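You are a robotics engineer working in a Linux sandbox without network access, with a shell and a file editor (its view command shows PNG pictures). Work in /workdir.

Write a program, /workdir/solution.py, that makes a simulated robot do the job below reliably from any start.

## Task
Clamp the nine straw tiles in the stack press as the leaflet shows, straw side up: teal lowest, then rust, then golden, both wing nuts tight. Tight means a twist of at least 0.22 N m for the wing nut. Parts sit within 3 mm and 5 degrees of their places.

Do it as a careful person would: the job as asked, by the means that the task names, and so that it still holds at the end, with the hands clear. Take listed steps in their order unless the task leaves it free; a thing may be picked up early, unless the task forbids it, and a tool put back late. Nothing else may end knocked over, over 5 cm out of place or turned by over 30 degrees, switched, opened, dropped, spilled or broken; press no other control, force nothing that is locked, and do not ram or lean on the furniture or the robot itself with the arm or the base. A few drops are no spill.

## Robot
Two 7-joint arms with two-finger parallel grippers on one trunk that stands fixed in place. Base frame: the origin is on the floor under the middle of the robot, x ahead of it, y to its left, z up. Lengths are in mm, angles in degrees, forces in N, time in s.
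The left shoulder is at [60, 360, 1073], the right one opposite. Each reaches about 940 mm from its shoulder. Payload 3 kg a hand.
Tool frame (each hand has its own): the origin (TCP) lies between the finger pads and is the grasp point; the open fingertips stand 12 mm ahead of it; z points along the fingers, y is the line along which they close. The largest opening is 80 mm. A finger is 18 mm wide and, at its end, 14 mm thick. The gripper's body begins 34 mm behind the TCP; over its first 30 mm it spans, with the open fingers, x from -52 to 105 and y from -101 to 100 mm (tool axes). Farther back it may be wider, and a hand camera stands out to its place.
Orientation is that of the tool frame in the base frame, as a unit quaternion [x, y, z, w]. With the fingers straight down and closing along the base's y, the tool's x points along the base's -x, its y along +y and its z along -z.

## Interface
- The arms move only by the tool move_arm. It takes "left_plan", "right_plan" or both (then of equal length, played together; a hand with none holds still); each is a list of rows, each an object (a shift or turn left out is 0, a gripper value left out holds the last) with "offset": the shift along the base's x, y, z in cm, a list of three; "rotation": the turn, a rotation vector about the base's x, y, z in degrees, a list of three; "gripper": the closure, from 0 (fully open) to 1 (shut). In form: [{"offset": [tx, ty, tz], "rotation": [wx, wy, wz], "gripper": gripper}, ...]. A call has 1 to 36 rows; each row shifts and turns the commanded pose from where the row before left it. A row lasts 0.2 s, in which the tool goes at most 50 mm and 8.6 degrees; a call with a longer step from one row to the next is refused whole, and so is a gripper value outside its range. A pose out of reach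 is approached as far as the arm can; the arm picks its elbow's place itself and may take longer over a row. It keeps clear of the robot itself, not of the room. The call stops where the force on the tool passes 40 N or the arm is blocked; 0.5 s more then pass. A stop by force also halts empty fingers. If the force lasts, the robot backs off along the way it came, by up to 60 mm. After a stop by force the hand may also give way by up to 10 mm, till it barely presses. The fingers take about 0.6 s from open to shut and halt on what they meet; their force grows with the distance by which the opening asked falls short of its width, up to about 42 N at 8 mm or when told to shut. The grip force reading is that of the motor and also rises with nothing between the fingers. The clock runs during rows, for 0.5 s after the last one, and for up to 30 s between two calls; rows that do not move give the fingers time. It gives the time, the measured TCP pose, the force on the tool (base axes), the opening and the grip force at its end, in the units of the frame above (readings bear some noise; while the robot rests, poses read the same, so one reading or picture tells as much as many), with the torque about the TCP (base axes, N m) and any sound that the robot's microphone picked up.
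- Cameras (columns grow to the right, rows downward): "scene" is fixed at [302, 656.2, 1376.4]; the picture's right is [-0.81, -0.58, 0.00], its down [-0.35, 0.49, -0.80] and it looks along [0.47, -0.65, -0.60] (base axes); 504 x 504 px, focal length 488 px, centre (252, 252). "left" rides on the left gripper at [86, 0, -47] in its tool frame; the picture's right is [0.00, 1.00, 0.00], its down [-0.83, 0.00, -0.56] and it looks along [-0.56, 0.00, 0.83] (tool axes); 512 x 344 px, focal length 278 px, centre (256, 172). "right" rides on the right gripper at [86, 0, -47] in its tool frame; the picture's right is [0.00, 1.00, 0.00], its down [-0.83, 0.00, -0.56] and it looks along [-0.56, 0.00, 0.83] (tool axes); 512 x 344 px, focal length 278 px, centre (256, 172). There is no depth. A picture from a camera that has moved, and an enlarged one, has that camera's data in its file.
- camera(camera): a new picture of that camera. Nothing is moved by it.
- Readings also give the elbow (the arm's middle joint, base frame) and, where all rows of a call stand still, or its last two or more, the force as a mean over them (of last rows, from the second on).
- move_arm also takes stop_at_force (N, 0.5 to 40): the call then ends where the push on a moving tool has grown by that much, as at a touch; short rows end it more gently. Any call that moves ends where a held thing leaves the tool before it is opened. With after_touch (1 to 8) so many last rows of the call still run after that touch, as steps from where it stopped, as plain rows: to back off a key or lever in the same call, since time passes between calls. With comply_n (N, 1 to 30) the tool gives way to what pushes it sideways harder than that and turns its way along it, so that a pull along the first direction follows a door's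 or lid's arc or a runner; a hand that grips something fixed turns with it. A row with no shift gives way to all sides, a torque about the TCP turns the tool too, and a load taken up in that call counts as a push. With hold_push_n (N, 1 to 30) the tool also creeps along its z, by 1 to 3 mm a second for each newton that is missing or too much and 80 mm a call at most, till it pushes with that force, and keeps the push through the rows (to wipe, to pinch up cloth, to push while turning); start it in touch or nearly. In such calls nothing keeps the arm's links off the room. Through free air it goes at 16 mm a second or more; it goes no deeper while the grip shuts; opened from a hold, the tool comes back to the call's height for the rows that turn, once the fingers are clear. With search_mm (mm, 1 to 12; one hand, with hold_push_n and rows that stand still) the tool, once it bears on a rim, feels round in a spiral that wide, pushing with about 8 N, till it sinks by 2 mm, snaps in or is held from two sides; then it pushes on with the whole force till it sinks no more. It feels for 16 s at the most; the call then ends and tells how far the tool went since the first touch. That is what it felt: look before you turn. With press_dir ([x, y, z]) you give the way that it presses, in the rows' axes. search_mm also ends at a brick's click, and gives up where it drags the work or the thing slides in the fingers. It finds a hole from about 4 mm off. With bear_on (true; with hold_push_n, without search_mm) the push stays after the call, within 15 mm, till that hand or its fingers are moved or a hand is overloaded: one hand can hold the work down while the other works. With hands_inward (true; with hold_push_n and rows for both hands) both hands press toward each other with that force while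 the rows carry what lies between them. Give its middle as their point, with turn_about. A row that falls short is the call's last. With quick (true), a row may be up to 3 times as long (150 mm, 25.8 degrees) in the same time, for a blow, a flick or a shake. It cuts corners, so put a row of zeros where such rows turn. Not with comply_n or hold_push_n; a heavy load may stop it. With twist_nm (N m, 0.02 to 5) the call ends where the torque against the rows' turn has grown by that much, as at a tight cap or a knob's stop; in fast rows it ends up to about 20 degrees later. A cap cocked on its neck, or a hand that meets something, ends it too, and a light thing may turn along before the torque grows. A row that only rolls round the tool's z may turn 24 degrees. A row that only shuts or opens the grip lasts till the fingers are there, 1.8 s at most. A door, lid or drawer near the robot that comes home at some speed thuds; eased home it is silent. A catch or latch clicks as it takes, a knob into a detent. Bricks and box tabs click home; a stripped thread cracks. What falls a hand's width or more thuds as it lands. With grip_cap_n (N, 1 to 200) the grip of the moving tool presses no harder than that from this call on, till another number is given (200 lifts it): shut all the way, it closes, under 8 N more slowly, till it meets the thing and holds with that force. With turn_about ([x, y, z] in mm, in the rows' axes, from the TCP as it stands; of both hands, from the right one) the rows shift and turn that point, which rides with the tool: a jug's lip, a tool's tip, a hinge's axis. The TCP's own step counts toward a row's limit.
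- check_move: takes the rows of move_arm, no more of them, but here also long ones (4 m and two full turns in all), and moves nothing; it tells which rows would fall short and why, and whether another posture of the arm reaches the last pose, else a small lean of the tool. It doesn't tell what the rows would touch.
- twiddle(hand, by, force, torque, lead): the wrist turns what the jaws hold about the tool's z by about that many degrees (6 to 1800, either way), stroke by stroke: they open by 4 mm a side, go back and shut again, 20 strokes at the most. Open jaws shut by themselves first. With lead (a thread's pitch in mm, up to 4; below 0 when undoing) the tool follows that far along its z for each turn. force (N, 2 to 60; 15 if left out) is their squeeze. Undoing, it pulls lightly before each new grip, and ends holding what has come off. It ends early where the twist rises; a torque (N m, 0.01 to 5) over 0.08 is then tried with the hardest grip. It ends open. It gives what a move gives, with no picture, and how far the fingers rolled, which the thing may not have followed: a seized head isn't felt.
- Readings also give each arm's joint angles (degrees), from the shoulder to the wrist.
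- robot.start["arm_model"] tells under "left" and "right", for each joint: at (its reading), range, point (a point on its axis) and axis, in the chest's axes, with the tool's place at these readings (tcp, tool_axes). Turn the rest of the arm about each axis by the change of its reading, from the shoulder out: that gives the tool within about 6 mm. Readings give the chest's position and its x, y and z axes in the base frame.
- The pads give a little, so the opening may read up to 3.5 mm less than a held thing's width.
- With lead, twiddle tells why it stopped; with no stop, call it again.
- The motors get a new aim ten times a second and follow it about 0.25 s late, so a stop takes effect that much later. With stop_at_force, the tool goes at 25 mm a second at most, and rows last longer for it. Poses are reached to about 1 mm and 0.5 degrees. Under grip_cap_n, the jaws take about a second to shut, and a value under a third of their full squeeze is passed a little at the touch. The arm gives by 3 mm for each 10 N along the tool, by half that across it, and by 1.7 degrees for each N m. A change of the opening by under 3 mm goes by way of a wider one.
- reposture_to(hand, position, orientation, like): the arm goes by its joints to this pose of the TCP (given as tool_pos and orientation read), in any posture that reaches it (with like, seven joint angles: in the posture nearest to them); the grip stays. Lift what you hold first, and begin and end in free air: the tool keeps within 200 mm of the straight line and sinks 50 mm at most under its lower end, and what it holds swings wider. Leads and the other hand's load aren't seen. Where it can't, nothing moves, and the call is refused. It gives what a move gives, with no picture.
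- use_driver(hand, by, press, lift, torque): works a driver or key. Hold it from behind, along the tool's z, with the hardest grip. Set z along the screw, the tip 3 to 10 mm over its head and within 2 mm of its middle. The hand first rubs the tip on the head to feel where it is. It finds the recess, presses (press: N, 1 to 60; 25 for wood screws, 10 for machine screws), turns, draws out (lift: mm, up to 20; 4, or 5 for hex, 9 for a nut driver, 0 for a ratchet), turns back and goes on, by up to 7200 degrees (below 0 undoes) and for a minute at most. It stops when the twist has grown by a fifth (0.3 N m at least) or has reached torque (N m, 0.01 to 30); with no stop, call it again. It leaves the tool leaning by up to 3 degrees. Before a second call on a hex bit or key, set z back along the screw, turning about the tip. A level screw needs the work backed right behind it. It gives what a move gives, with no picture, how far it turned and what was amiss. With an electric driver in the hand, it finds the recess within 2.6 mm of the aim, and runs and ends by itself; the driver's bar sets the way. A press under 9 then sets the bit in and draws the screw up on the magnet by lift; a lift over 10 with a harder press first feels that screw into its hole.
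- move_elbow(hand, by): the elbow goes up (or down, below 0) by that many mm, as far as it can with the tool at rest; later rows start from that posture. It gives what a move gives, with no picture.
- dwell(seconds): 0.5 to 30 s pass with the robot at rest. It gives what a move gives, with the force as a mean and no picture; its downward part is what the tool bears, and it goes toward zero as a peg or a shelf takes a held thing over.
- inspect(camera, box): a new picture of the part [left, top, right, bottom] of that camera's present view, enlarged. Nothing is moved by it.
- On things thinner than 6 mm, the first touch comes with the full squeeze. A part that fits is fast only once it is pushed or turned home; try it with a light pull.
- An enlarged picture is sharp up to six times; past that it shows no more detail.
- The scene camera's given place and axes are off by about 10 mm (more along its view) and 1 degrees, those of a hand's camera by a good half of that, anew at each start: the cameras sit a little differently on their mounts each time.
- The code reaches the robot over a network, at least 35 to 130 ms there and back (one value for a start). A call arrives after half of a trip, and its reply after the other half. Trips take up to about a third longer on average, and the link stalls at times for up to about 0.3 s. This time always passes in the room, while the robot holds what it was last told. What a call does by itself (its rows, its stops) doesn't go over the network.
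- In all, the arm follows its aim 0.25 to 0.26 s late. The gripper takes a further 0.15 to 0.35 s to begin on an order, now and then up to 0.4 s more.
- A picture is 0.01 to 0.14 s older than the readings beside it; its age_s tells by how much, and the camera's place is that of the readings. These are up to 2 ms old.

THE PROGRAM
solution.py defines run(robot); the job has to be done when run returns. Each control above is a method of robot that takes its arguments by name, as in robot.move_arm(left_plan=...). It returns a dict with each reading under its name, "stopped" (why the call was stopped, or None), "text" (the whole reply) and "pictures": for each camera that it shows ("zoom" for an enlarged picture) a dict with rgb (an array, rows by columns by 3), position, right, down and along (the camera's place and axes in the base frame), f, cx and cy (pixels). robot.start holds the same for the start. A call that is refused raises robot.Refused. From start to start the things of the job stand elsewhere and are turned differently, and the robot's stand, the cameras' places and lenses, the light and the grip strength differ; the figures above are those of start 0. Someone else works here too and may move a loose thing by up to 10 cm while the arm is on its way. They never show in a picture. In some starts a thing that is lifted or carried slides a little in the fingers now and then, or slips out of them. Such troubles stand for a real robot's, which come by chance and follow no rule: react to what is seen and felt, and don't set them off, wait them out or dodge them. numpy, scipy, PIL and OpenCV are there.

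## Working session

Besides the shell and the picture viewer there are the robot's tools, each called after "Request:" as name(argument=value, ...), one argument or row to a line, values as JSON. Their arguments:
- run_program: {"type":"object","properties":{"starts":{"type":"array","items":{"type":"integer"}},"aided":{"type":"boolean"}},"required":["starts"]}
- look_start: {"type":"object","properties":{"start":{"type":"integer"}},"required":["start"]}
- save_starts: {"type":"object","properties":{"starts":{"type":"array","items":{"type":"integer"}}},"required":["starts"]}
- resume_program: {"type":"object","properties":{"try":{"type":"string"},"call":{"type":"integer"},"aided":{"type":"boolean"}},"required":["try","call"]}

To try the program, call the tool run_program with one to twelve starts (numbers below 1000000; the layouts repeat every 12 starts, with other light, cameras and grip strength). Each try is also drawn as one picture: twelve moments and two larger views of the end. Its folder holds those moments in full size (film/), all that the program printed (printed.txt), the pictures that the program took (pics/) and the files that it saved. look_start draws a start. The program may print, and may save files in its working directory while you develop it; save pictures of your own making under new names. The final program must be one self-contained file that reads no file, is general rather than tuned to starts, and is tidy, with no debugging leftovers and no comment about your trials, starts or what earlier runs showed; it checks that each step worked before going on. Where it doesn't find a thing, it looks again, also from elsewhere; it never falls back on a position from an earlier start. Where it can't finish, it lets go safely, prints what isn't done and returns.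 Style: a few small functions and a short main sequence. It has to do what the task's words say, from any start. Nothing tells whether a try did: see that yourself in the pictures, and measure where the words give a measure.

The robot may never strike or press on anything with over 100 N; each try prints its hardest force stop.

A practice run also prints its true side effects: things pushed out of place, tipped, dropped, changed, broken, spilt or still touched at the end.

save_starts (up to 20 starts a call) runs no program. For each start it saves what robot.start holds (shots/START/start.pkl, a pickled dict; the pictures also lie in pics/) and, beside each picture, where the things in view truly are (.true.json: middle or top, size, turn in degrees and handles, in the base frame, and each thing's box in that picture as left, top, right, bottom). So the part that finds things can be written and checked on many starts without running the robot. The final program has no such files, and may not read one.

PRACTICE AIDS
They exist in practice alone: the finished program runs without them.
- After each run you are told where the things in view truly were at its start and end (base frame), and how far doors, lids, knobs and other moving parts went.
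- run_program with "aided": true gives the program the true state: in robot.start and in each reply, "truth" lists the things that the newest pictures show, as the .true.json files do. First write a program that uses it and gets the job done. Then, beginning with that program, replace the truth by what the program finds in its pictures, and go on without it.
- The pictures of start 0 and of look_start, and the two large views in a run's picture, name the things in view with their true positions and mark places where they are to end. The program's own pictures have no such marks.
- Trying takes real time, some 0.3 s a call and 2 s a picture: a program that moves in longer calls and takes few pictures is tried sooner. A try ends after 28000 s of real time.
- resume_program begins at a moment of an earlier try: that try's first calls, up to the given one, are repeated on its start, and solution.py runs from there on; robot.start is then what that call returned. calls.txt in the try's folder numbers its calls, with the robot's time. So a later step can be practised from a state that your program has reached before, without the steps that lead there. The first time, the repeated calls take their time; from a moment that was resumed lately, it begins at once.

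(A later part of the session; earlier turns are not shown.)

```bash
cd /workdir && cat src/40_parts.py src/45_detect.py src/60_plan.py
```

```text
# ---------------------------------------------------------------- the parts
# Each part's origin is the middle of its underside, with x along its length.

TABLE, STUDS, STUD_TIP, POCKETS, BEAD, PITCH = 740, (110, -110), 109, (0, 60, -60), 2, 1.25
WING = [(8.5, 3), (17.5, 6), (20.8, 17.5), (18.8, 21.5), (13, 21.5), (6, 10.5)]

Grip = namedtuple("Grip", "cost tool span")  # tool: the tool's pose in the part's frame; span: between the fingers


def grips(span, tip_gap, offsets=(0,), leans=(0,), yaw=0):
    """Grips with the fingertips tip_gap above the part's underside, at these offsets along it."""
    return [Grip(abs(lean) / 5 + abs(offset - np.mean(offsets)) / 5,
                 hand_pose(offset, 0, tip_gap + 9 * abs(np.sin(np.radians(lean))), yaw, lean) @ pose(z=-12), span)
            for offset, lean in product(offsets, leans)]


class Kind:
    """size: length, width, height; turns: its symmetry about z; tints: see TINTS."""

    def __init__(self, name, size, outline, tints, turns, grips=(), footprint=None):
        self.name, self.size, self.outline = name, np.array(size), outline
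        self.tints, self.turns, self.grips = tints, turns, grips
        self.footprint = rectangle(*size[:2]) if footprint is None else np.array(footprint)
        self.boxes = [np.array([(-0.5, -0.5, 0), (0.5, 0.5, 1)]) * size]
        shares = np.linspace(0, 1, int(size[1] / 8) + 2)
        border = rim(self.footprint, size[2], 4)[:, 0]
        self.surface = np.vstack([border * [1, share, 1] for share in shares])


class Thing:
    def __init__(self, kind, at):
        self.kind, self.at = kind, at

    def corners(self):
        return apply(self.at, np.pad(self.kind.footprint, ((0, 0), (0, 1))))

    def covers(self, points, margin):
        return (abs(apply(inv(self.at), points)[..., :2]) < self.kind.size[:2] / 2 + margin).all(-1)


def beads(z):
    return np.vstack([rim(rectangle(179, 56), z + BEAD)]
                     + [rim(rectangle(49.6, 49.6, x)[::-1], z + BEAD) for x in POCKETS])


def plank(height):
    return np.vstack([prism(rectangle(254, 56), 0, height)]
                     + [rim(circle(9.7, x)[::-1], height) for x in STUDS])


def caul():
    edges = plank(12)
    return np.vstack([edges[(abs(edges[:, 0, 0]) > 90) | (edges[:, 0, 2] < 12)], beads(12)])


def ring(diameter, bore, height):
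    return np.vstack([prism(circle(diameter, count=36), 0, height), rim(circle(bore)[::-1], height)])


def wings():
    wing = prism(WING, -2.2, 2.2, 1.5)
    wing = wing[(wing[:, 0, 0] > 9) & (abs(wing[:, 1, 2]) < 0.5)]
    return np.vstack([moved(wing, pose(rz=turn) @ pose(rx=90)) for turn in (0, 180)])


def tile(name, *tints):
    return Kind(name, (48, 48, 10), prism(rectangle(48, 48), 0, 10, spacing=2), (*tints, "glare"), 4,
                grips(48, 3.5, range(-15, 16, 5), range(-35, 26, 5)))


LEANS = range(-30, 21, 10)
PLANK_GRIPS = grips(56, 2, range(-80, -39, 10), LEANS)
BASE = Kind("base", (270, 90, 22), np.vstack([beads(22), rounded_block(270, 90, 22, 3)]
            + [prism(circle(8, x), 80, STUD_TIP - 2, rims=()) for x in STUDS]), ("grey", "brass"), 2)
BASE.boxes += [np.array([(x - 4, -4, 22), (x + 4, 4, STUD_TIP)]) for x in STUDS]
BASE.surface = np.vstack([BASE.surface] + [np.c_[circle(8, x, 8), [z] * 8]
                                           for x in STUDS for z in range(STUD_TIP, 20, -5)])
CAUL = Kind("caul", (254, 56, 12), caul(), ("straw", "brass"), 2, PLANK_GRIPS)
for board in (BASE, CAUL):
    board.boxes.append(np.array([(-90, -28, 0), (90, 28, board.size[2] + BEAD)]))
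BAR = Kind("pressure bar", (254, 56, 18), plank(18), ("walnut", "rust"), 2, PLANK_GRIPS)
TEAL, RUST = tile("teal tile", "teal"), tile("rust tile", "rust", "walnut")
GOLDEN = tile("golden tile", "straw", "brass")
HUB_GRIPS = grips(17, 3, yaw=22.5) + grips(17, 3, yaw=-22.5)
NUT = Kind("wing nut", (42, 17.6, 22), np.vstack([ring(17.6, 8.4, 10), wings()]), ("brass", "straw", "glare"), 2,
           HUB_GRIPS + grips(42, 6, leans=LEANS, yaw=90), [(-21, -3), (0, -10), (21, -3), (21, 3), (0, 10), (-21, 3)])
WASHER = Kind("washer", (24, 24, 8), ring(24, 9.3, 8), ("grey", "glare"), 12, grips(24, 1.5, leans=LEANS), circle(24))
PLANKS, TILES = (CAUL, BAR), (TEAL, RUST, GOLDEN)
LOOSE = (*PLANKS, *TILES, NUT, WASHER)

# A toppled nut has its wings towards +y. Its first two grips lean so far that the hand can tip it nearly upright.
TOPPLED = Kind("toppled wing nut", (42, 24, 18), None, (), 1,
               [grip for yaw, lean in [(90, -46), (-90, 31), (90, 0), (-90, 0)] for grip in grips(41, 0.5, [0], [lean], yaw)])
NEARLY_UPRIGHT = pose(y=-11, z=10, rx=-82)
NUT_SOLIDS = [[(x, y, z - 11) for x, y in circle(17.6) for z in (0, 10)],
              *([(side * x, y, z - 11) for x, z in WING for y in (-2.2, 2.2)] for side in (1, -1))]
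NUT_RESTS = [(NUT, pose(z=11)), (TOPPLED, pose(z=7.5, rx=-122)),
             *((TOPPLED, pose(z=8.8, rx=-7) @ pose(ry=roll) @ pose(rx=-90)) for roll in (18, -18))]


# ---------------------------------------------------------------- finding parts

# Surface tints: log(red / green) and log(blue / green), less those of the table.
TINTS = dict(table=(0, 0), shadow=(-0.35, -0.35), teal=(-0.65, 0.35), rust=(0.88, -0.44), straw=(0.44, -0.27),
             walnut=(0.65, -0.33), grey=(0.25, 0.24), brass=(0.46, -1.05))
STEP = 2
GRID = level_grid((530, 1130), (-600, 600), TABLE + 7, STEP)


def label_tints(view, grid):
    """A mask for each tint, as seen from above; and where the view shows anything."""
    def tint_of(colours):
        logs = np.log(colours + 8.0)
        return np.stack([logs[..., 0] - logs[..., 1], logs[..., 2] - logs[..., 1], logs[..., 1]], -1)

    pixels = tint_of(view.rgb[::4, ::4]).reshape(-1, 3)
    green = pixels[(pixels[:, :2] < -0.07).all(1)]
    table = np.median(green[green[:, 2] >= np.median(green[:, 2])], 0) if len(green) else np.zeros(3)
    colours, seen = view.from_above(grid)
    tint = tint_of(colours) - table
    nearest = norm(tint[..., None, :2] - np.array(list(TINTS.values())), axis=-1).argmin(-1)
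    masks = {name: seen & (nearest == k) for k, name in enumerate(TINTS)}
    masks["glare"] = masks["grey"] & (tint[..., 2] > 0.2)
    return masks, seen


def stencil(kind, yaw, step):
    """Masks of a part's footprint and of a band round it, each summing to one."""
    half = int((norm(kind.size[:2]) / 2 + 16) / step)
    body = np.zeros((2 * half + 1,) * 2, np.uint8)
    corners = kind.footprint @ pose(rz=yaw)[:2, :2].T / step + half
    cv2.fillConvexPoly(body, np.rint(corners * 16).astype(np.int32), 1, shift=4)
    distance = cv2.distanceTransform(1 - body, cv2.DIST_L2, 3) * step
    inside, band = np.float32(cv2.erode(body, None)), np.float32((distance > 6) & (distance < 14))
    return inside / inside.sum(), band / band.sum()


def likely_places(kind, filled, crowded):
    """Poses at which the part's footprint is filled with its own tints and has free table round it."""
    every = 2 if kind.size[0] > 100 else 1
    grid, filled, crowded = (np.float32(layer[::every, ::every]) for layer in (GRID, filled, crowded))
    yaws = np.arange(0, 360 / kind.turns, 4 if every > 1 else 15)
    scores = np.array([cv2.filter2D(filled, -1, inside) - cv2.filter2D(crowded, -1, band)
                       for inside, band in (stencil(kind, yaw, every * STEP) for yaw in yaws)])
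    best, turn = scores.max(0), scores.argmax(0)
    while best.max() > 0.55:
        cell = np.unravel_index(best.argmax(), best.shape)
        guess = Thing(kind, pose(*grid[cell][:2], TABLE, rz=yaws[turn[cell]]))
        best[guess.covers(grid, 10)] = 0
        yield guess.at


def blobs(mask):
    """The numbered blobs of a mask, without their thin parts, and each one's area (mm^2)."""
    solid = cv2.morphologyEx(np.uint8(mask), cv2.MORPH_OPEN, np.ones((5, 5)))
    _, labels, stats, _ = cv2.connectedComponentsWithStats(solid)
    return labels, np.r_[0, stats[1:, cv2.CC_STAT_AREA] * STEP ** 2]


def bulky(mask, seen):
    """The blobs that are too large for small parts, or run out of the view."""
    labels, areas = blobs(mask)
    large = areas > 9000
    large[labels[cv2.dilate(np.uint8(~seen), None, borderValue=1) > 0]] = True
    return cv2.dilate(np.uint8(large[labels] & (labels > 0)), None, iterations=2) > 0


def explained(view, thing):
    return thing.covers(GRID, 4) | hidden(view.camera[:3, 3], GRID - [0, 0, 7], thing.at, thing.kind.boxes[0])


def detect(view, kinds):
    """The parts that lie flat on the table; and masks of anything else, of white and of all that is seen."""
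    masks, seen = label_tints(view, GRID)
    other, things = seen & ~masks["table"] & ~masks["shadow"], []
    for kind in kinds:
        own = other & np.any([masks[name] for name in kind.tints], 0)
        if kind.size[0] < 100:
            own &= ~bulky(other, seen)
        filled = own * (1 - 0.3 * masks["glare"] * (kind is not WASHER))
        for guess in likely_places(kind, filled, 0.8 * other + 0.3 * ~seen):
            at, share = fit(kind.outline, guess, [view], (6, 6, 1, 0.1, 0.1, min(20, 800 / kind.size[0])), 9)
            thing = Thing(kind, at)
            if share > 0.5 and view.shows(thing.corners()).all() and at[1, 3] < 480:
                things.append(thing)
                other &= ~explained(view, thing)
    return things, other, masks["glare"], seen


def match_nut(view, guess):
    """How the nut near the guess rests, going by its silhouette: its kind, its pose and how well that matches."""
    x, y, z = guess[:3, 3]
    grid, eye = level_grid((x - 45, x + 45), (y - 45, y + 45), z + 8, 0.5), view.camera[:3, 3]
    masks, seen = label_tints(view, grid)
    _, labels = cv2.connectedComponents(np.uint8(masks["brass"] | masks["straw"]))
    blob = labels == np.bincount(labels[60:120, 60:120].ravel(), minlength=2)[1:].argmax() + 1

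    def silhouette(at):
        mask = np.zeros(blob.shape, np.uint8)
        for solid in NUT_SOLIDS:
            rays = apply(at, solid) - eye
            cells = (eye + rays * (z + 8 - eye[2]) / rays[:, 2:] - grid[0, 0])[:, :2] / 0.5
            cv2.fillConvexPoly(mask, cv2.convexHull(np.int32(16 * cells)), 1, shift=4)
        return (mask > 0) & seen

    matches = [(NUT, guess, 0.0)]
    for (kind, rest), turn in product(NUT_RESTS, range(-90, 270, 4)):
        at = guess @ pose(rz=turn)
        shape = silhouette(at @ rest)
        if turn < 360 / kind.turns - 90 and blob.any() and shape.any():
            at = pose(*grid[blob].mean(0) - grid[shape].mean(0)) @ at
            shape = silhouette(at @ rest)
            matches.append((kind, at, (shape & blob).sum() / (shape | blob).sum()))
    return max(matches, key=lambda match: match[2])


def leaflet_face(mask):
    """Points on the leaflet, which leans back from the straight front edge of its blob."""
    front = GRID[np.arange(len(mask)), mask.argmax(1)][mask.any(1)]
    if not len(front):
        return front

    def edge_at(yaw):
        local = apply(pose(rz=-yaw), front)
        return local[abs(local[:, 0] - np.percentile(local[:, 0], 10)) < 5]

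    yaw = max(range(-40, 41), key=lambda yaw: len(edge_at(yaw)))
    (x, low, _), (_, high, _) = edge_at(yaw).min(0), edge_at(yaw).max(0)
    face = level_grid((x, x + 200), (low - 3, high + 6), TABLE, 4).reshape(-1, 3)
    face[:, 2] += np.minimum(2.2 * (face[:, 0] - x) + 4, 275)
    return apply(pose(rz=yaw), face)


class Bench:
    """What is known of the table: the stack (base first), the loose parts, the leaflet and any clutter."""

    def __init__(self):
        self.stack, self.loose = [], []
        self.clutter, self.leaflet = np.zeros((2, *GRID.shape[:2]), bool)

    def update(self, view):
        view = view.past(self.stack)
        things, other, white, seen = detect(view, LOOSE)
        for old in self.loose:
            replaced = any(new.covers(old.at[:3, 3], 5) for new in things)
            if not replaced and not seen[old.covers(GRID, 12)].all():
                things.append(old)
                other &= ~explained(view, old)
        self.loose = things
        labels, areas = blobs(other)
        paper = (areas > 9000) & (np.bincount(labels[white], minlength=len(areas)) * STEP ** 2 > 0.4 * areas)
        self.leaflet |= np.maximum.accumulate(paper[labels], axis=1)
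        self.clutter[seen] = ((labels > 0) & (GRID[..., 0] > 570))[seen]

    def past_others(self, view, thing):
        return view.past([other for other in self.stack + self.loose if other is not thing])

    def measure_stack(self, view):
        """Move the stack, as one piece, to where the view shows it."""
        base, edges = self.stack[0], []
        for thing in self.stack:
            outline = moved(thing.kind.outline, thing.at)
            edges.append(outline[self.past_others(view, thing).shows(outline[:, 0])])
        at, share = fit(moved(np.vstack(edges), inv(base.at)), base.at, [view], (3, 3, 1, 0.02, 0.02, 0.5), 5)
        if share < 0.4:
            raise Trouble("the press is not where it was")
        change = pose(*at[:3, 3], rz=yaw_of(at)) @ inv(base.at)
        for thing in self.stack:
            thing.at = change @ thing.at

    def obstacles(self, but=None):
        """Points on everything that stands on the table."""
        clutter = GRID[::3, ::3][(self.clutter & ~self.leaflet)[::3, ::3]] + [0, 0, 48]
        return np.vstack([clutter, leaflet_face(self.leaflet)]
                         + [apply(thing.at, thing.kind.surface) for thing in self.stack + self.loose if thing is not but])


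# ---------------------------------------------------------------- choosing grips

OPEN_BY, SHUT = 10, 5
Way = namedtuple("Way", "cost at")  # at: the one of the part's like poses to which the grip is fitted
Carry = namedtuple("Carry", "cost hand grip thing start end final", defaults=[True])


def best_way(hand, kind, grip, at, obstacles, tilts):
    """The cheapest way for the hand to hold a part at this place, if there is any."""
    boxes, ways = GRIPPER + fingers(grip.span + OPEN_BY), []
    for turn, tilt in product(np.arange(kind.turns) * 360 / kind.turns, tilts):
        part = at @ pose(rz=turn) @ pose(z=0.5 * kind.size[1] * np.radians(abs(tilt)), rx=tilt)
        tool = part @ grip.tool
        spare = hand.spare_reach(tool)
        room = clearance(tool, boxes, obstacles) if spare >= 0 else 0
        if room > 1.5:
            twist = abs(hand.stance(tool)[3] - hand.middle_yaw(tool))
            wallward = max(0, -apply(tool, [0, 0, -207])[1] - 420)
            cost = 40 / min(room, 10) + max(0, 12 - spare) / 2 + 3 * abs(tilt) + twist / 100 + wallward / 4
            ways.append(Way(cost, part))
    return min(ways, key=lambda way: way.cost, default=None)


def ways_at(hands, kind, at, obstacles, tilts=(0,)):
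    """The best way for each hand and each numbered grip that works at this place."""
    obstacles = obstacles[(obstacles[:, 2] > at[2, 3] + 3) & (norm(obstacles[:, :2] - at[:2, 3], axis=1) < 300)]
    ways = {(hand, number): best_way(hand, kind, grip, at, obstacles, tilts)
            for hand in hands if norm(at[:3, 3] - hand.shoulder) < 1050 for number, grip in enumerate(kind.grips)}
    return {key: way for key, way in ways.items() if way}


def cheapest(thing, starts, ends):
    """The cheapest carry with a hand and a grip that work at both ends, if there is any."""
    carries = []
    for (hand, number), start in starts.items():
        if (hand, number) in ends:
            grip, end = thing.kind.grips[number], ends[hand, number]
            carries.append(Carry(grip.cost + start.cost + end.cost, hand, grip, thing, start.at, end.at))
    return min(carries, key=lambda carry: carry.cost, default=None)


def lies_free(thing, obstacles, margin):
    return not thing.covers(obstacles, margin).any()


def free_spots(bench, thing, near):
    """Poses on the open table in front, square to the press, the nearest first."""
    obstacles, yaw = bench.obstacles(thing), yaw_of(bench.stack[0].at)
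    places = level_grid((600, 800), (-360, 391), TABLE, 30).reshape(-1, 3)
    for place in sorted(places, key=lambda place: norm(place - near)):
        if lies_free(Thing(thing.kind, pose(*place, rz=yaw)), obstacles, 25):
            yield pose(*place, rz=yaw)


def plan_carry(bench, hands, thing, ends):
    """A carry straight to the press or, if that is better, to a spot from where there is one; else None."""
    obstacles = bench.obstacles(thing)
    starts = ways_at(hands, thing.kind, thing.at, obstacles)
    direct = cheapest(thing, starts, ends)
    limit = direct.cost - 25 if direct else np.inf
    if not starts or limit < min(way.cost for way in ends.values()) + 8:
        return direct
    relays = []
    for spot in islice(free_spots(bench, thing, thing.at[:3, 3]), 80):
        there = ways_at(hands, thing.kind, spot, obstacles)
        first, second = cheapest(thing, starts, there), cheapest(thing, there, ends)
        if first and second and second.cost < limit:
            relays.append(first._replace(cost=first.cost + second.cost + 100, final=False))
        if len(relays) == 5:
            break
    return min(relays, key=lambda carry: carry.cost, default=direct)


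def homeward(hand, thing):
    """The direction from a part to the hand's shoulder, as a yaw."""
    return hand.middle_yaw(thing.at) - 135 * hand.sign


def can_touch(hand, tool, obstacles):
    return (hand.spare_reach(tool) > 6 and apply(tool, corners_of(GRIPPER))[:, 2].min() > TABLE + 10
            and clearance(tool, GRIPPER + fingers(SHUT), obstacles) > 6)


def touches(hand, thing, obstacles):
    """Poses of the tool with the fingertips on top of a part, the handiest first."""
    length, _, height = thing.kind.size
    stances = product((0, -0.2, 0.2), range(-60, 61, 10), range(10, 46, 5), range(-90, 91, 30))
    for along, turn, lean, spin in sorted(stances, key=lambda stance: np.abs(stance) @ (100, 0.5, 1, 1)):
        tool = hand_pose(0, 0, 0, homeward(hand, thing) + turn, -lean) @ pose(rz=spin)
        tips = apply(tool, corners_of(fingers(SHUT)))
        contact = tips[tips[:, 2] < tips[:, 2].min() + 0.1].mean(0)
        tool = pose(*apply(thing.at, [along * length, 0, height]) - contact) @ tool
        if can_touch(hand, tool, obstacles):
            yield tool


def plan_drag(bench, hand, thing):
    """For a part that cannot be gripped where it lies: the tool's pose on it, and a shift to a better place."""
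    obstacles, drags = bench.obstacles(thing), []
    for distance, turn in product(range(20, 151, 10), range(-90, 91, 15)):
        shift = apply(pose(rz=homeward(hand, thing) + turn), [distance, 0, 0])
        met = np.any([Thing(thing.kind, pose(*part) @ thing.at).covers(obstacles, 3)
                      for part in np.linspace(0.2 * shift, shift, 5)], 0)
        if not (obstacles[met, 2] > TABLE + 20).any():
            drags.append((distance + abs(turn) / 3 + 200 * met.any(), *shift))
    shifts = (np.array(shift) for _, *shift in sorted(drags))
    shifts = (shift for shift in shifts
              if all(ways_at([hand], thing.kind, pose(*share * shift) @ thing.at, obstacles) for share in (1, 0.6)))
    for shift, tool in product(islice(shifts, 5), islice(touches(hand, thing, obstacles), 20)):
        if all(can_touch(hand, pose(*part) @ tool, obstacles) for part in np.linspace(0.25 * shift, shift, 4)):
            return tool, shift[:2]
    raise Trouble(f"the {thing.kind.name} lies where it cannot be gripped")


def safe_spot(bench, hand):
    """A pose on the open table, near by, at which the hand can put down what it holds."""
    kind, obstacles = hand.load.kind, bench.obstacles()
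    grip = Grip(0, inv(hand.load.at), hand.width)
    for spot in free_spots(bench, hand.load, hand.at[:3, 3]):
        way = best_way(hand, kind, grip, spot, obstacles, (0,))
        if way and way.cost < 8:
            return way.at
    raise Trouble(f"there is no room for the {kind.name}")
```

```bash
cd /workdir && cat src/70_actions.py src/80_nuts.py src/90_main.py
```

```text
# ---------------------------------------------------------------- handling the parts

HOVER = 45
TILTS = {BAR: (0, -2, 2, -3, 3), CAUL: (0, -2, 2, -4, 4), **{kind: (0, -3, 3, -6, 6) for kind in (*TILES, WASHER)}}


class Fitter:
    """The two hands at work on the bench."""

    def __init__(self, robot):
        self.bench = Bench()
        self.left, self.right = self.hands = Hand(robot, "left"), Hand(robot, "right")

    @property
    def base(self):
        return self.bench.stack[0].at

    def nearer_hand(self, at):
        return min(self.hands, key=lambda hand: norm(at[:3, 3] - hand.shoulder))

    def park(self, hand):
        home = hand_pose(400, 360 * hand.sign, 960)
        if gap(hand.at, home)[0] > 20:
            hand.travel(home, self.bench.obstacles())

    def go(self, hand, end):
        """Take the hand to this pose, with the other one out of its way."""
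        self.park(self.right if hand is self.left else self.left)
        hand.travel(end, self.bench.obstacles())

    def calibrate(self, hand):
        """Find how the hand's camera sits on its mount, from pictures of the press taken from all round."""
        views, s = [], hand.sign
        hand.set_width(80)
        for stance in [(640, 60 * s, 1030), (650, 40 * s, 900, 0, 20), (720, 30 * s, 930, 70 * s, -15),
                       (710, 70 * s, 930, 0, -10, 15 * s), (740, 90 * s, 910, -90 * s, 10),
                       (760, 90 * s, 920, -130 * s, -20)]:
            self.go(hand, hand_pose(*stance))
            views.append(hand.look())
        hand.mount_error, matches = find_mount_error(views, TABLE)
        for view in views:
            view.camera = view.stated @ hand.mount_error
        bases = detect(views[0], [BASE])[0]
        if matches < 60 or not bases:
            raise Trouble("the press was not found")
        at, _ = fit(BASE.outline, bases[0].at, views, (3, 3, 4, 0.05, 0.05, 1), 5)
        hand.height_error = pose(z=TABLE - at[2, 3])
        self.bench.stack = [Thing(BASE, pose(*at[:2, 3], TABLE, rz=yaw_of(at) % 180))]
        self.bench.update(views[0])

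    def survey(self, x, y):
        hand = self.left if y > 0 else self.right
        hand.set_width(80)
        self.go(hand, hand_pose(x, y, 1080))
        self.bench.update(hand.look())

    def find(self, kind):
        """The loose parts of a kind; where none is known, they are looked for."""
        side = 1 if kind in PLANKS else -1
        for x, y in [(590, 280 * side), (590, 20 * side), (590, -280 * side), (700, 380 * side), (680, 150 * side)]:
            if not any(thing.kind is kind for thing in self.bench.loose):
                self.survey(x, y)
        found = [thing for thing in self.bench.loose if thing.kind is kind]
        if not found:
            raise Trouble(f"no {kind.name} was found")
        return found

    def drag(self, thing):
        """Draw a part over the table with the fingertips."""
        hand = self.nearer_hand(thing.at)
        tool, shift = plan_drag(self.bench, hand, thing)
        hand.set_width(SHUT)
        self.go(hand, pose(z=10) @ tool)
        hand.bear_down(8, np.linspace((0, 0), shift, 25), rest=8)
        hand.rise(HOVER)
        self.bench.loose.remove(thing)
        self.survey(590, np.clip(thing.at[1, 3], -280, 280))

    def approach(self, carry):
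        """Hover over a loose part and measure it; tells whether it lies as the carry expects."""
        hand, thing, kind = carry.hand, carry.thing, carry.thing.kind
        hand.set_width(carry.grip.span + OPEN_BY)
        self.go(hand, pose(z=HOVER) @ carry.start @ carry.grip.tool)
        view, thing.at = self.bench.past_others(hand.look(), thing), carry.start
        if kind in (NUT, TOPPLED):
            thing.kind, thing.at, share = match_nut(view, thing.at)
        if thing.kind is not TOPPLED:
            thing.at, share = fit(thing.kind.outline, thing.at, [view], (5, 5, 0.7, 0.1, 0.1, 200 / kind.size[0]), 7)
        if share < 0.6:
            self.bench.loose.remove(thing)
            raise Trouble(f"the {kind.name} is not where it was")
        distance, angle = gap(carry.start, thing.at)
        return thing.kind is kind and distance < 12 and angle < 15

    def take(self, carry):
        hand, grip, thing, kind = carry.hand, carry.grip, carry.thing, carry.thing.kind
        self.bench.loose.remove(thing)
        tool = thing.at @ grip.tool
        hand.settle(pose(z=kind.size[2] + 4) @ tool, 1)
        if not hand.move(tool, 5, stop_at_force=5):
            hand.settle(tool, 0.8)
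        elif gap(hand.at, tool)[0] > 3.5:
            raise Trouble("the fingers met something")
        hand.set_width(0)
        if not -4.5 < hand.width - grip.span < 2:
            raise Trouble(f"the {kind.name} was missed")
        aside = (inv(tool) @ hand.at)[:3, 3]
        hand.load = Thing(kind, inv(grip.tool @ pose(x=aside[0], z=aside[2])))
        hand.rise(HOVER)
        if hand.width < 10:
            raise Trouble(f"the {kind.name} has slipped out")

    def check_load(self, hand, view):
        """See that the part has not slid in the fingers (a plank may droop); gives it as a thing in the room."""
        kind, expected = hand.load.kind, hand.at @ hand.load.at
        spread = (6, 0.5, 6, 0.3, 6 if kind in PLANKS else 1, 0.5)
        at, share = fit(kind.outline, expected, [view.past(self.bench.stack)], spread, 8)
        points = kind.outline[view.shows(apply(expected, kind.outline[:, 0])), 0]
        slide = np.median(norm(view.project(apply(at, points)) - view.project(apply(expected, points)), axis=1))
        if hand.width < 10 or share < 0.5 or (slide > 7 and kind not in PLANKS):
            raise Trouble(f"the {kind.name} has slipped")
        if kind in PLANKS:
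            hand.load.at = inv(hand.at) @ at
        return Thing(kind, hand.at @ hand.load.at)

    def release(self, hand, width=0):
        hand.set_width(max(width, hand.width + OPEN_BY))
        thing, hand.load = Thing(hand.load.kind, hand.at @ hand.load.at), None
        hand.rise(HOVER)
        return thing

    def set_down(self, hand, at):
        self.go(hand, pose(z=12) @ at @ inv(hand.load.at))
        hand.bear_down(2, rest=8)
        thing = self.release(hand)
        self.bench.loose.append(Thing(thing.kind, pose(*thing.at[:2, 3], TABLE, rz=yaw_of(thing.at))))

    def put_aside(self, thing):
        """Take a part off the press and lay it on the open table."""
        ways = ways_at(self.hands, thing.kind, thing.at, self.bench.obstacles(thing), TILTS[thing.kind])
        carry = cheapest(thing, ways, ways)
        if carry is None or not self.approach(carry):
            raise Trouble(f"the {thing.kind.name} cannot be taken off the press")
        self.take(carry)
        self.set_down(carry.hand, safe_spot(self.bench, carry.hand))

    def stand_up_nut(self):
        hand = self.fetch(TOPPLED, {key: Way(0, None) for key in product(self.hands, (0, 1))}).hand
        hand.load = Thing(NUT, hand.load.at @ NEARLY_UPRIGHT)
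        self.set_down(hand, safe_spot(self.bench, hand))

    def fetch(self, kind, ends):
        """Take a part of this kind in a grip that suits one of the ends; gives that carry."""
        if not ends:
            raise Trouble(f"the place for the {kind.name} cannot be reached")
        for _ in range(8):
            things = self.find(kind)
            carries = filter(None, (plan_carry(self.bench, self.hands, thing, ends) for thing in things))
            carry = min(carries, key=lambda carry: carry.cost, default=None)
            if carry and carry.final and kind in PLANKS:
                self.preview(carry)
            if carry is None:
                self.drag(things[0])
            elif self.approach(carry):
                self.take(carry)
                if carry.final:
                    return carry
                self.set_down(carry.hand, carry.end)
            elif kind is NUT and carry.thing.kind is TOPPLED:
                self.stand_up_nut()
        raise Trouble(f"no {kind.name} could be taken")

    def preview(self, carry):
        """Measure the press from where the hand will hold a plank, since that will hide it."""
        self.go(carry.hand, pose(z=TABLE + STUD_TIP + 14 - carry.end[2, 3]) @ carry.end @ carry.grip.tool)
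        self.bench.measure_stack(carry.hand.look())

    def aim(self, hand, place):
        """Hold the part just over its pocket or stud; gives the tool's pose with the part at its place."""
        kind = hand.load.kind
        entry = BEAD + 3 if kind in TILES else STUD_TIP + 4 - place[2, 3]
        self.go(hand, pose(z=max(HOVER, entry + 10)) @ self.base @ place @ inv(hand.load.at))
        view = hand.look()
        held = self.check_load(hand, view)
        if kind not in PLANKS:
            self.bench.measure_stack(view.past([held]))
        tool = self.base @ place @ inv(hand.load.at)
        if hand.spare_reach(tool) < -3 or clearance(tool, GRIPPER, self.bench.obstacles()) == 0:
            raise Trouble(f"the {kind.name} sits badly in the fingers")
        hand.settle(pose(z=entry) @ tool, point=hand.load.at[:3, 3])
        return tool

    def lower(self, hand, tool):
        """Bring the held part down into its place; tells whether it got there."""
        def short():
            return (hand.at @ hand.load.at - tool @ hand.load.at)[2, 3]

        if hand.load.kind in PLANKS:
            for _ in range(4):
                if short() > 2.5:
                    hand.wriggle_down()
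                    hand.move(pose(z=-short() - 2) @ hand.at, 3, stop_at_force=8)
        elif not (hand.seat() if hand.load.kind in TILES else hand.feel_in()):
            return False
        return short() < 2.5

    def put(self, hand, place):
        for _ in range(3):
            if self.lower(hand, self.aim(hand, place)):
                return
        raise Trouble(f"the {hand.load.kind.name} does not go down")

    def check_placed(self, hand, thing):
        """See that the part lies at its place; if not, it counts as loose again."""
        view = hand.look()
        self.bench.stack.append(thing)
        self.bench.measure_stack(view)
        at, share = fit(thing.kind.outline, thing.at, [self.bench.past_others(view, thing)], (4, 4, 0.3, 1, 1, 5), 7)
        distance, angle = gap(thing.at, at)
        if share < 0.5 or distance > 3.5 or (angle > 4 and thing.kind is not WASHER):
            self.bench.stack.remove(thing)
            self.bench.loose.append(Thing(thing.kind, pose(*at[:3, 3], rz=yaw_of(at))))
            raise Trouble(f"the {thing.kind.name} does not lie right")

    def add(self, kind, x, z):
        """Put one part on the stack, x along the press and z above the table."""
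        for stray in [thing for thing in self.bench.loose if thing.at[2, 3] > TABLE + 10]:
            self.put_aside(stray)
        base = self.base
        carry = self.fetch(kind, ways_at(self.hands, kind, base @ pose(x, 0, z), self.bench.obstacles(), TILTS[kind]))
        hand = carry.hand
        self.put(hand, inv(base) @ carry.end)
        self.release(hand)
        self.check_placed(hand, Thing(kind, self.base @ pose(x, 0, z)))

    def recover(self):
        """After trouble: free the hands and look at the table anew."""
        for hand in self.hands:
            if hand.at[0, 3] > 500:
                if hand.load and hand.width > 10:
                    self.set_down(hand, safe_spot(self.bench, hand))
                hand.load = None
                hand.set_width(max(hand.width, 30) + OPEN_BY)
                hand.rise(HOVER)
                self.survey(590, np.clip(hand.at[1, 3], -280, 280))


# ---------------------------------------------------------------- the wing nuts

SNUG, TIGHT = 0.1, 0.32


class Screwing:
    """The work on one stud's nut, in half turns. tool is the pose at which the next stroke begins."""

    def __init__(self, fitter, x):
        self.fitter, self.x, self.tool = fitter, x, None
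        self.hand = fitter.nearer_hand(fitter.base @ pose(x))

    def start(self):
        """Set a nut on the stud and turn it on till it holds against a light pull."""
        fitter, hand = self.fitter, self.hand
        tip = pose(*apply(fitter.base, [self.x, 0, STUD_TIP]))
        tip = tip @ pose(rz=hand.middle_yaw(tip) + 110)
        carry = fitter.fetch(NUT, {(hand, number): Way(0, tip) for number in range(len(HUB_GRIPS))})
        place = inv(fitter.base) @ tip
        for _ in range(3):
            fitter.put(hand, place)
            hand.roll(-180, 12, hold_push_n=4)
            if hand.move(pose(z=4) @ hand.at, 0.5, stop_at_force=3) and hand.width > 10:
                self.tool = hand.at @ inv(carry.grip.tool) @ pose(rz=180) @ HUB_GRIPS[-1].tool
                fitter.bench.stack.append(fitter.release(hand, 56))
                return
        raise Trouble("the wing nut does not catch the thread")

    def grip(self):
        hand = self.hand
        hand.set_width(56)
        if gap(hand.at, self.tool)[0] > 10:
            self.fitter.go(hand, pose(z=25) @ self.tool)
        hand.settle(self.tool, 0.8)
        hand.set_width(0)
        if not 13 < hand.width < 22:
            raise Trouble("the wing nut was missed")

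    def note(self):
        """Work out the next grip from where the hand has got to."""
        hand = self.hand
        turned = hand.stance(self.tool)[3] - hand.stance(hand.at)[3]
        back = 180 * (hand.stance(hand.at)[3] < hand.middle_yaw(hand.at) - 60)
        self.tool = pose(*0.06 * hand.force[:2], -PITCH * turned / 360) @ self.tool @ pose(rz=turned - back)

    def turn(self, step, twist):
        """Turn on to the end of this half turn; tells whether the twist has stopped that."""
        hand = self.hand
        self.grip()
        stop = hand.roll(hand.middle_yaw(hand.at) - 90 - hand.stance(hand.at)[3], step, twist_nm=twist)
        self.note()
        return bool(stop)

    def leave(self):
        self.hand.set_width(56)
        self.hand.rise(HOVER)


# ---------------------------------------------------------------- the job

def layers():
    """The parts in the leaflet's order, each with its place: along the press and above the table."""
    z = BASE.size[2]
    for kind in (TEAL, CAUL, RUST, CAUL, GOLDEN, BAR, WASHER):
        for x in POCKETS if kind in TILES else STUDS if kind is WASHER else (0,):
            yield kind, x, z
        z += kind.size[2]


def persist(fitter, step, *arguments):
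    """Do a step; after trouble, put things in order and try it again."""
    for attempt in range(8):
        try:
            if attempt:
                fitter.recover()
            return step(*arguments)
        except Trouble as trouble:
            last = trouble
    raise last
```

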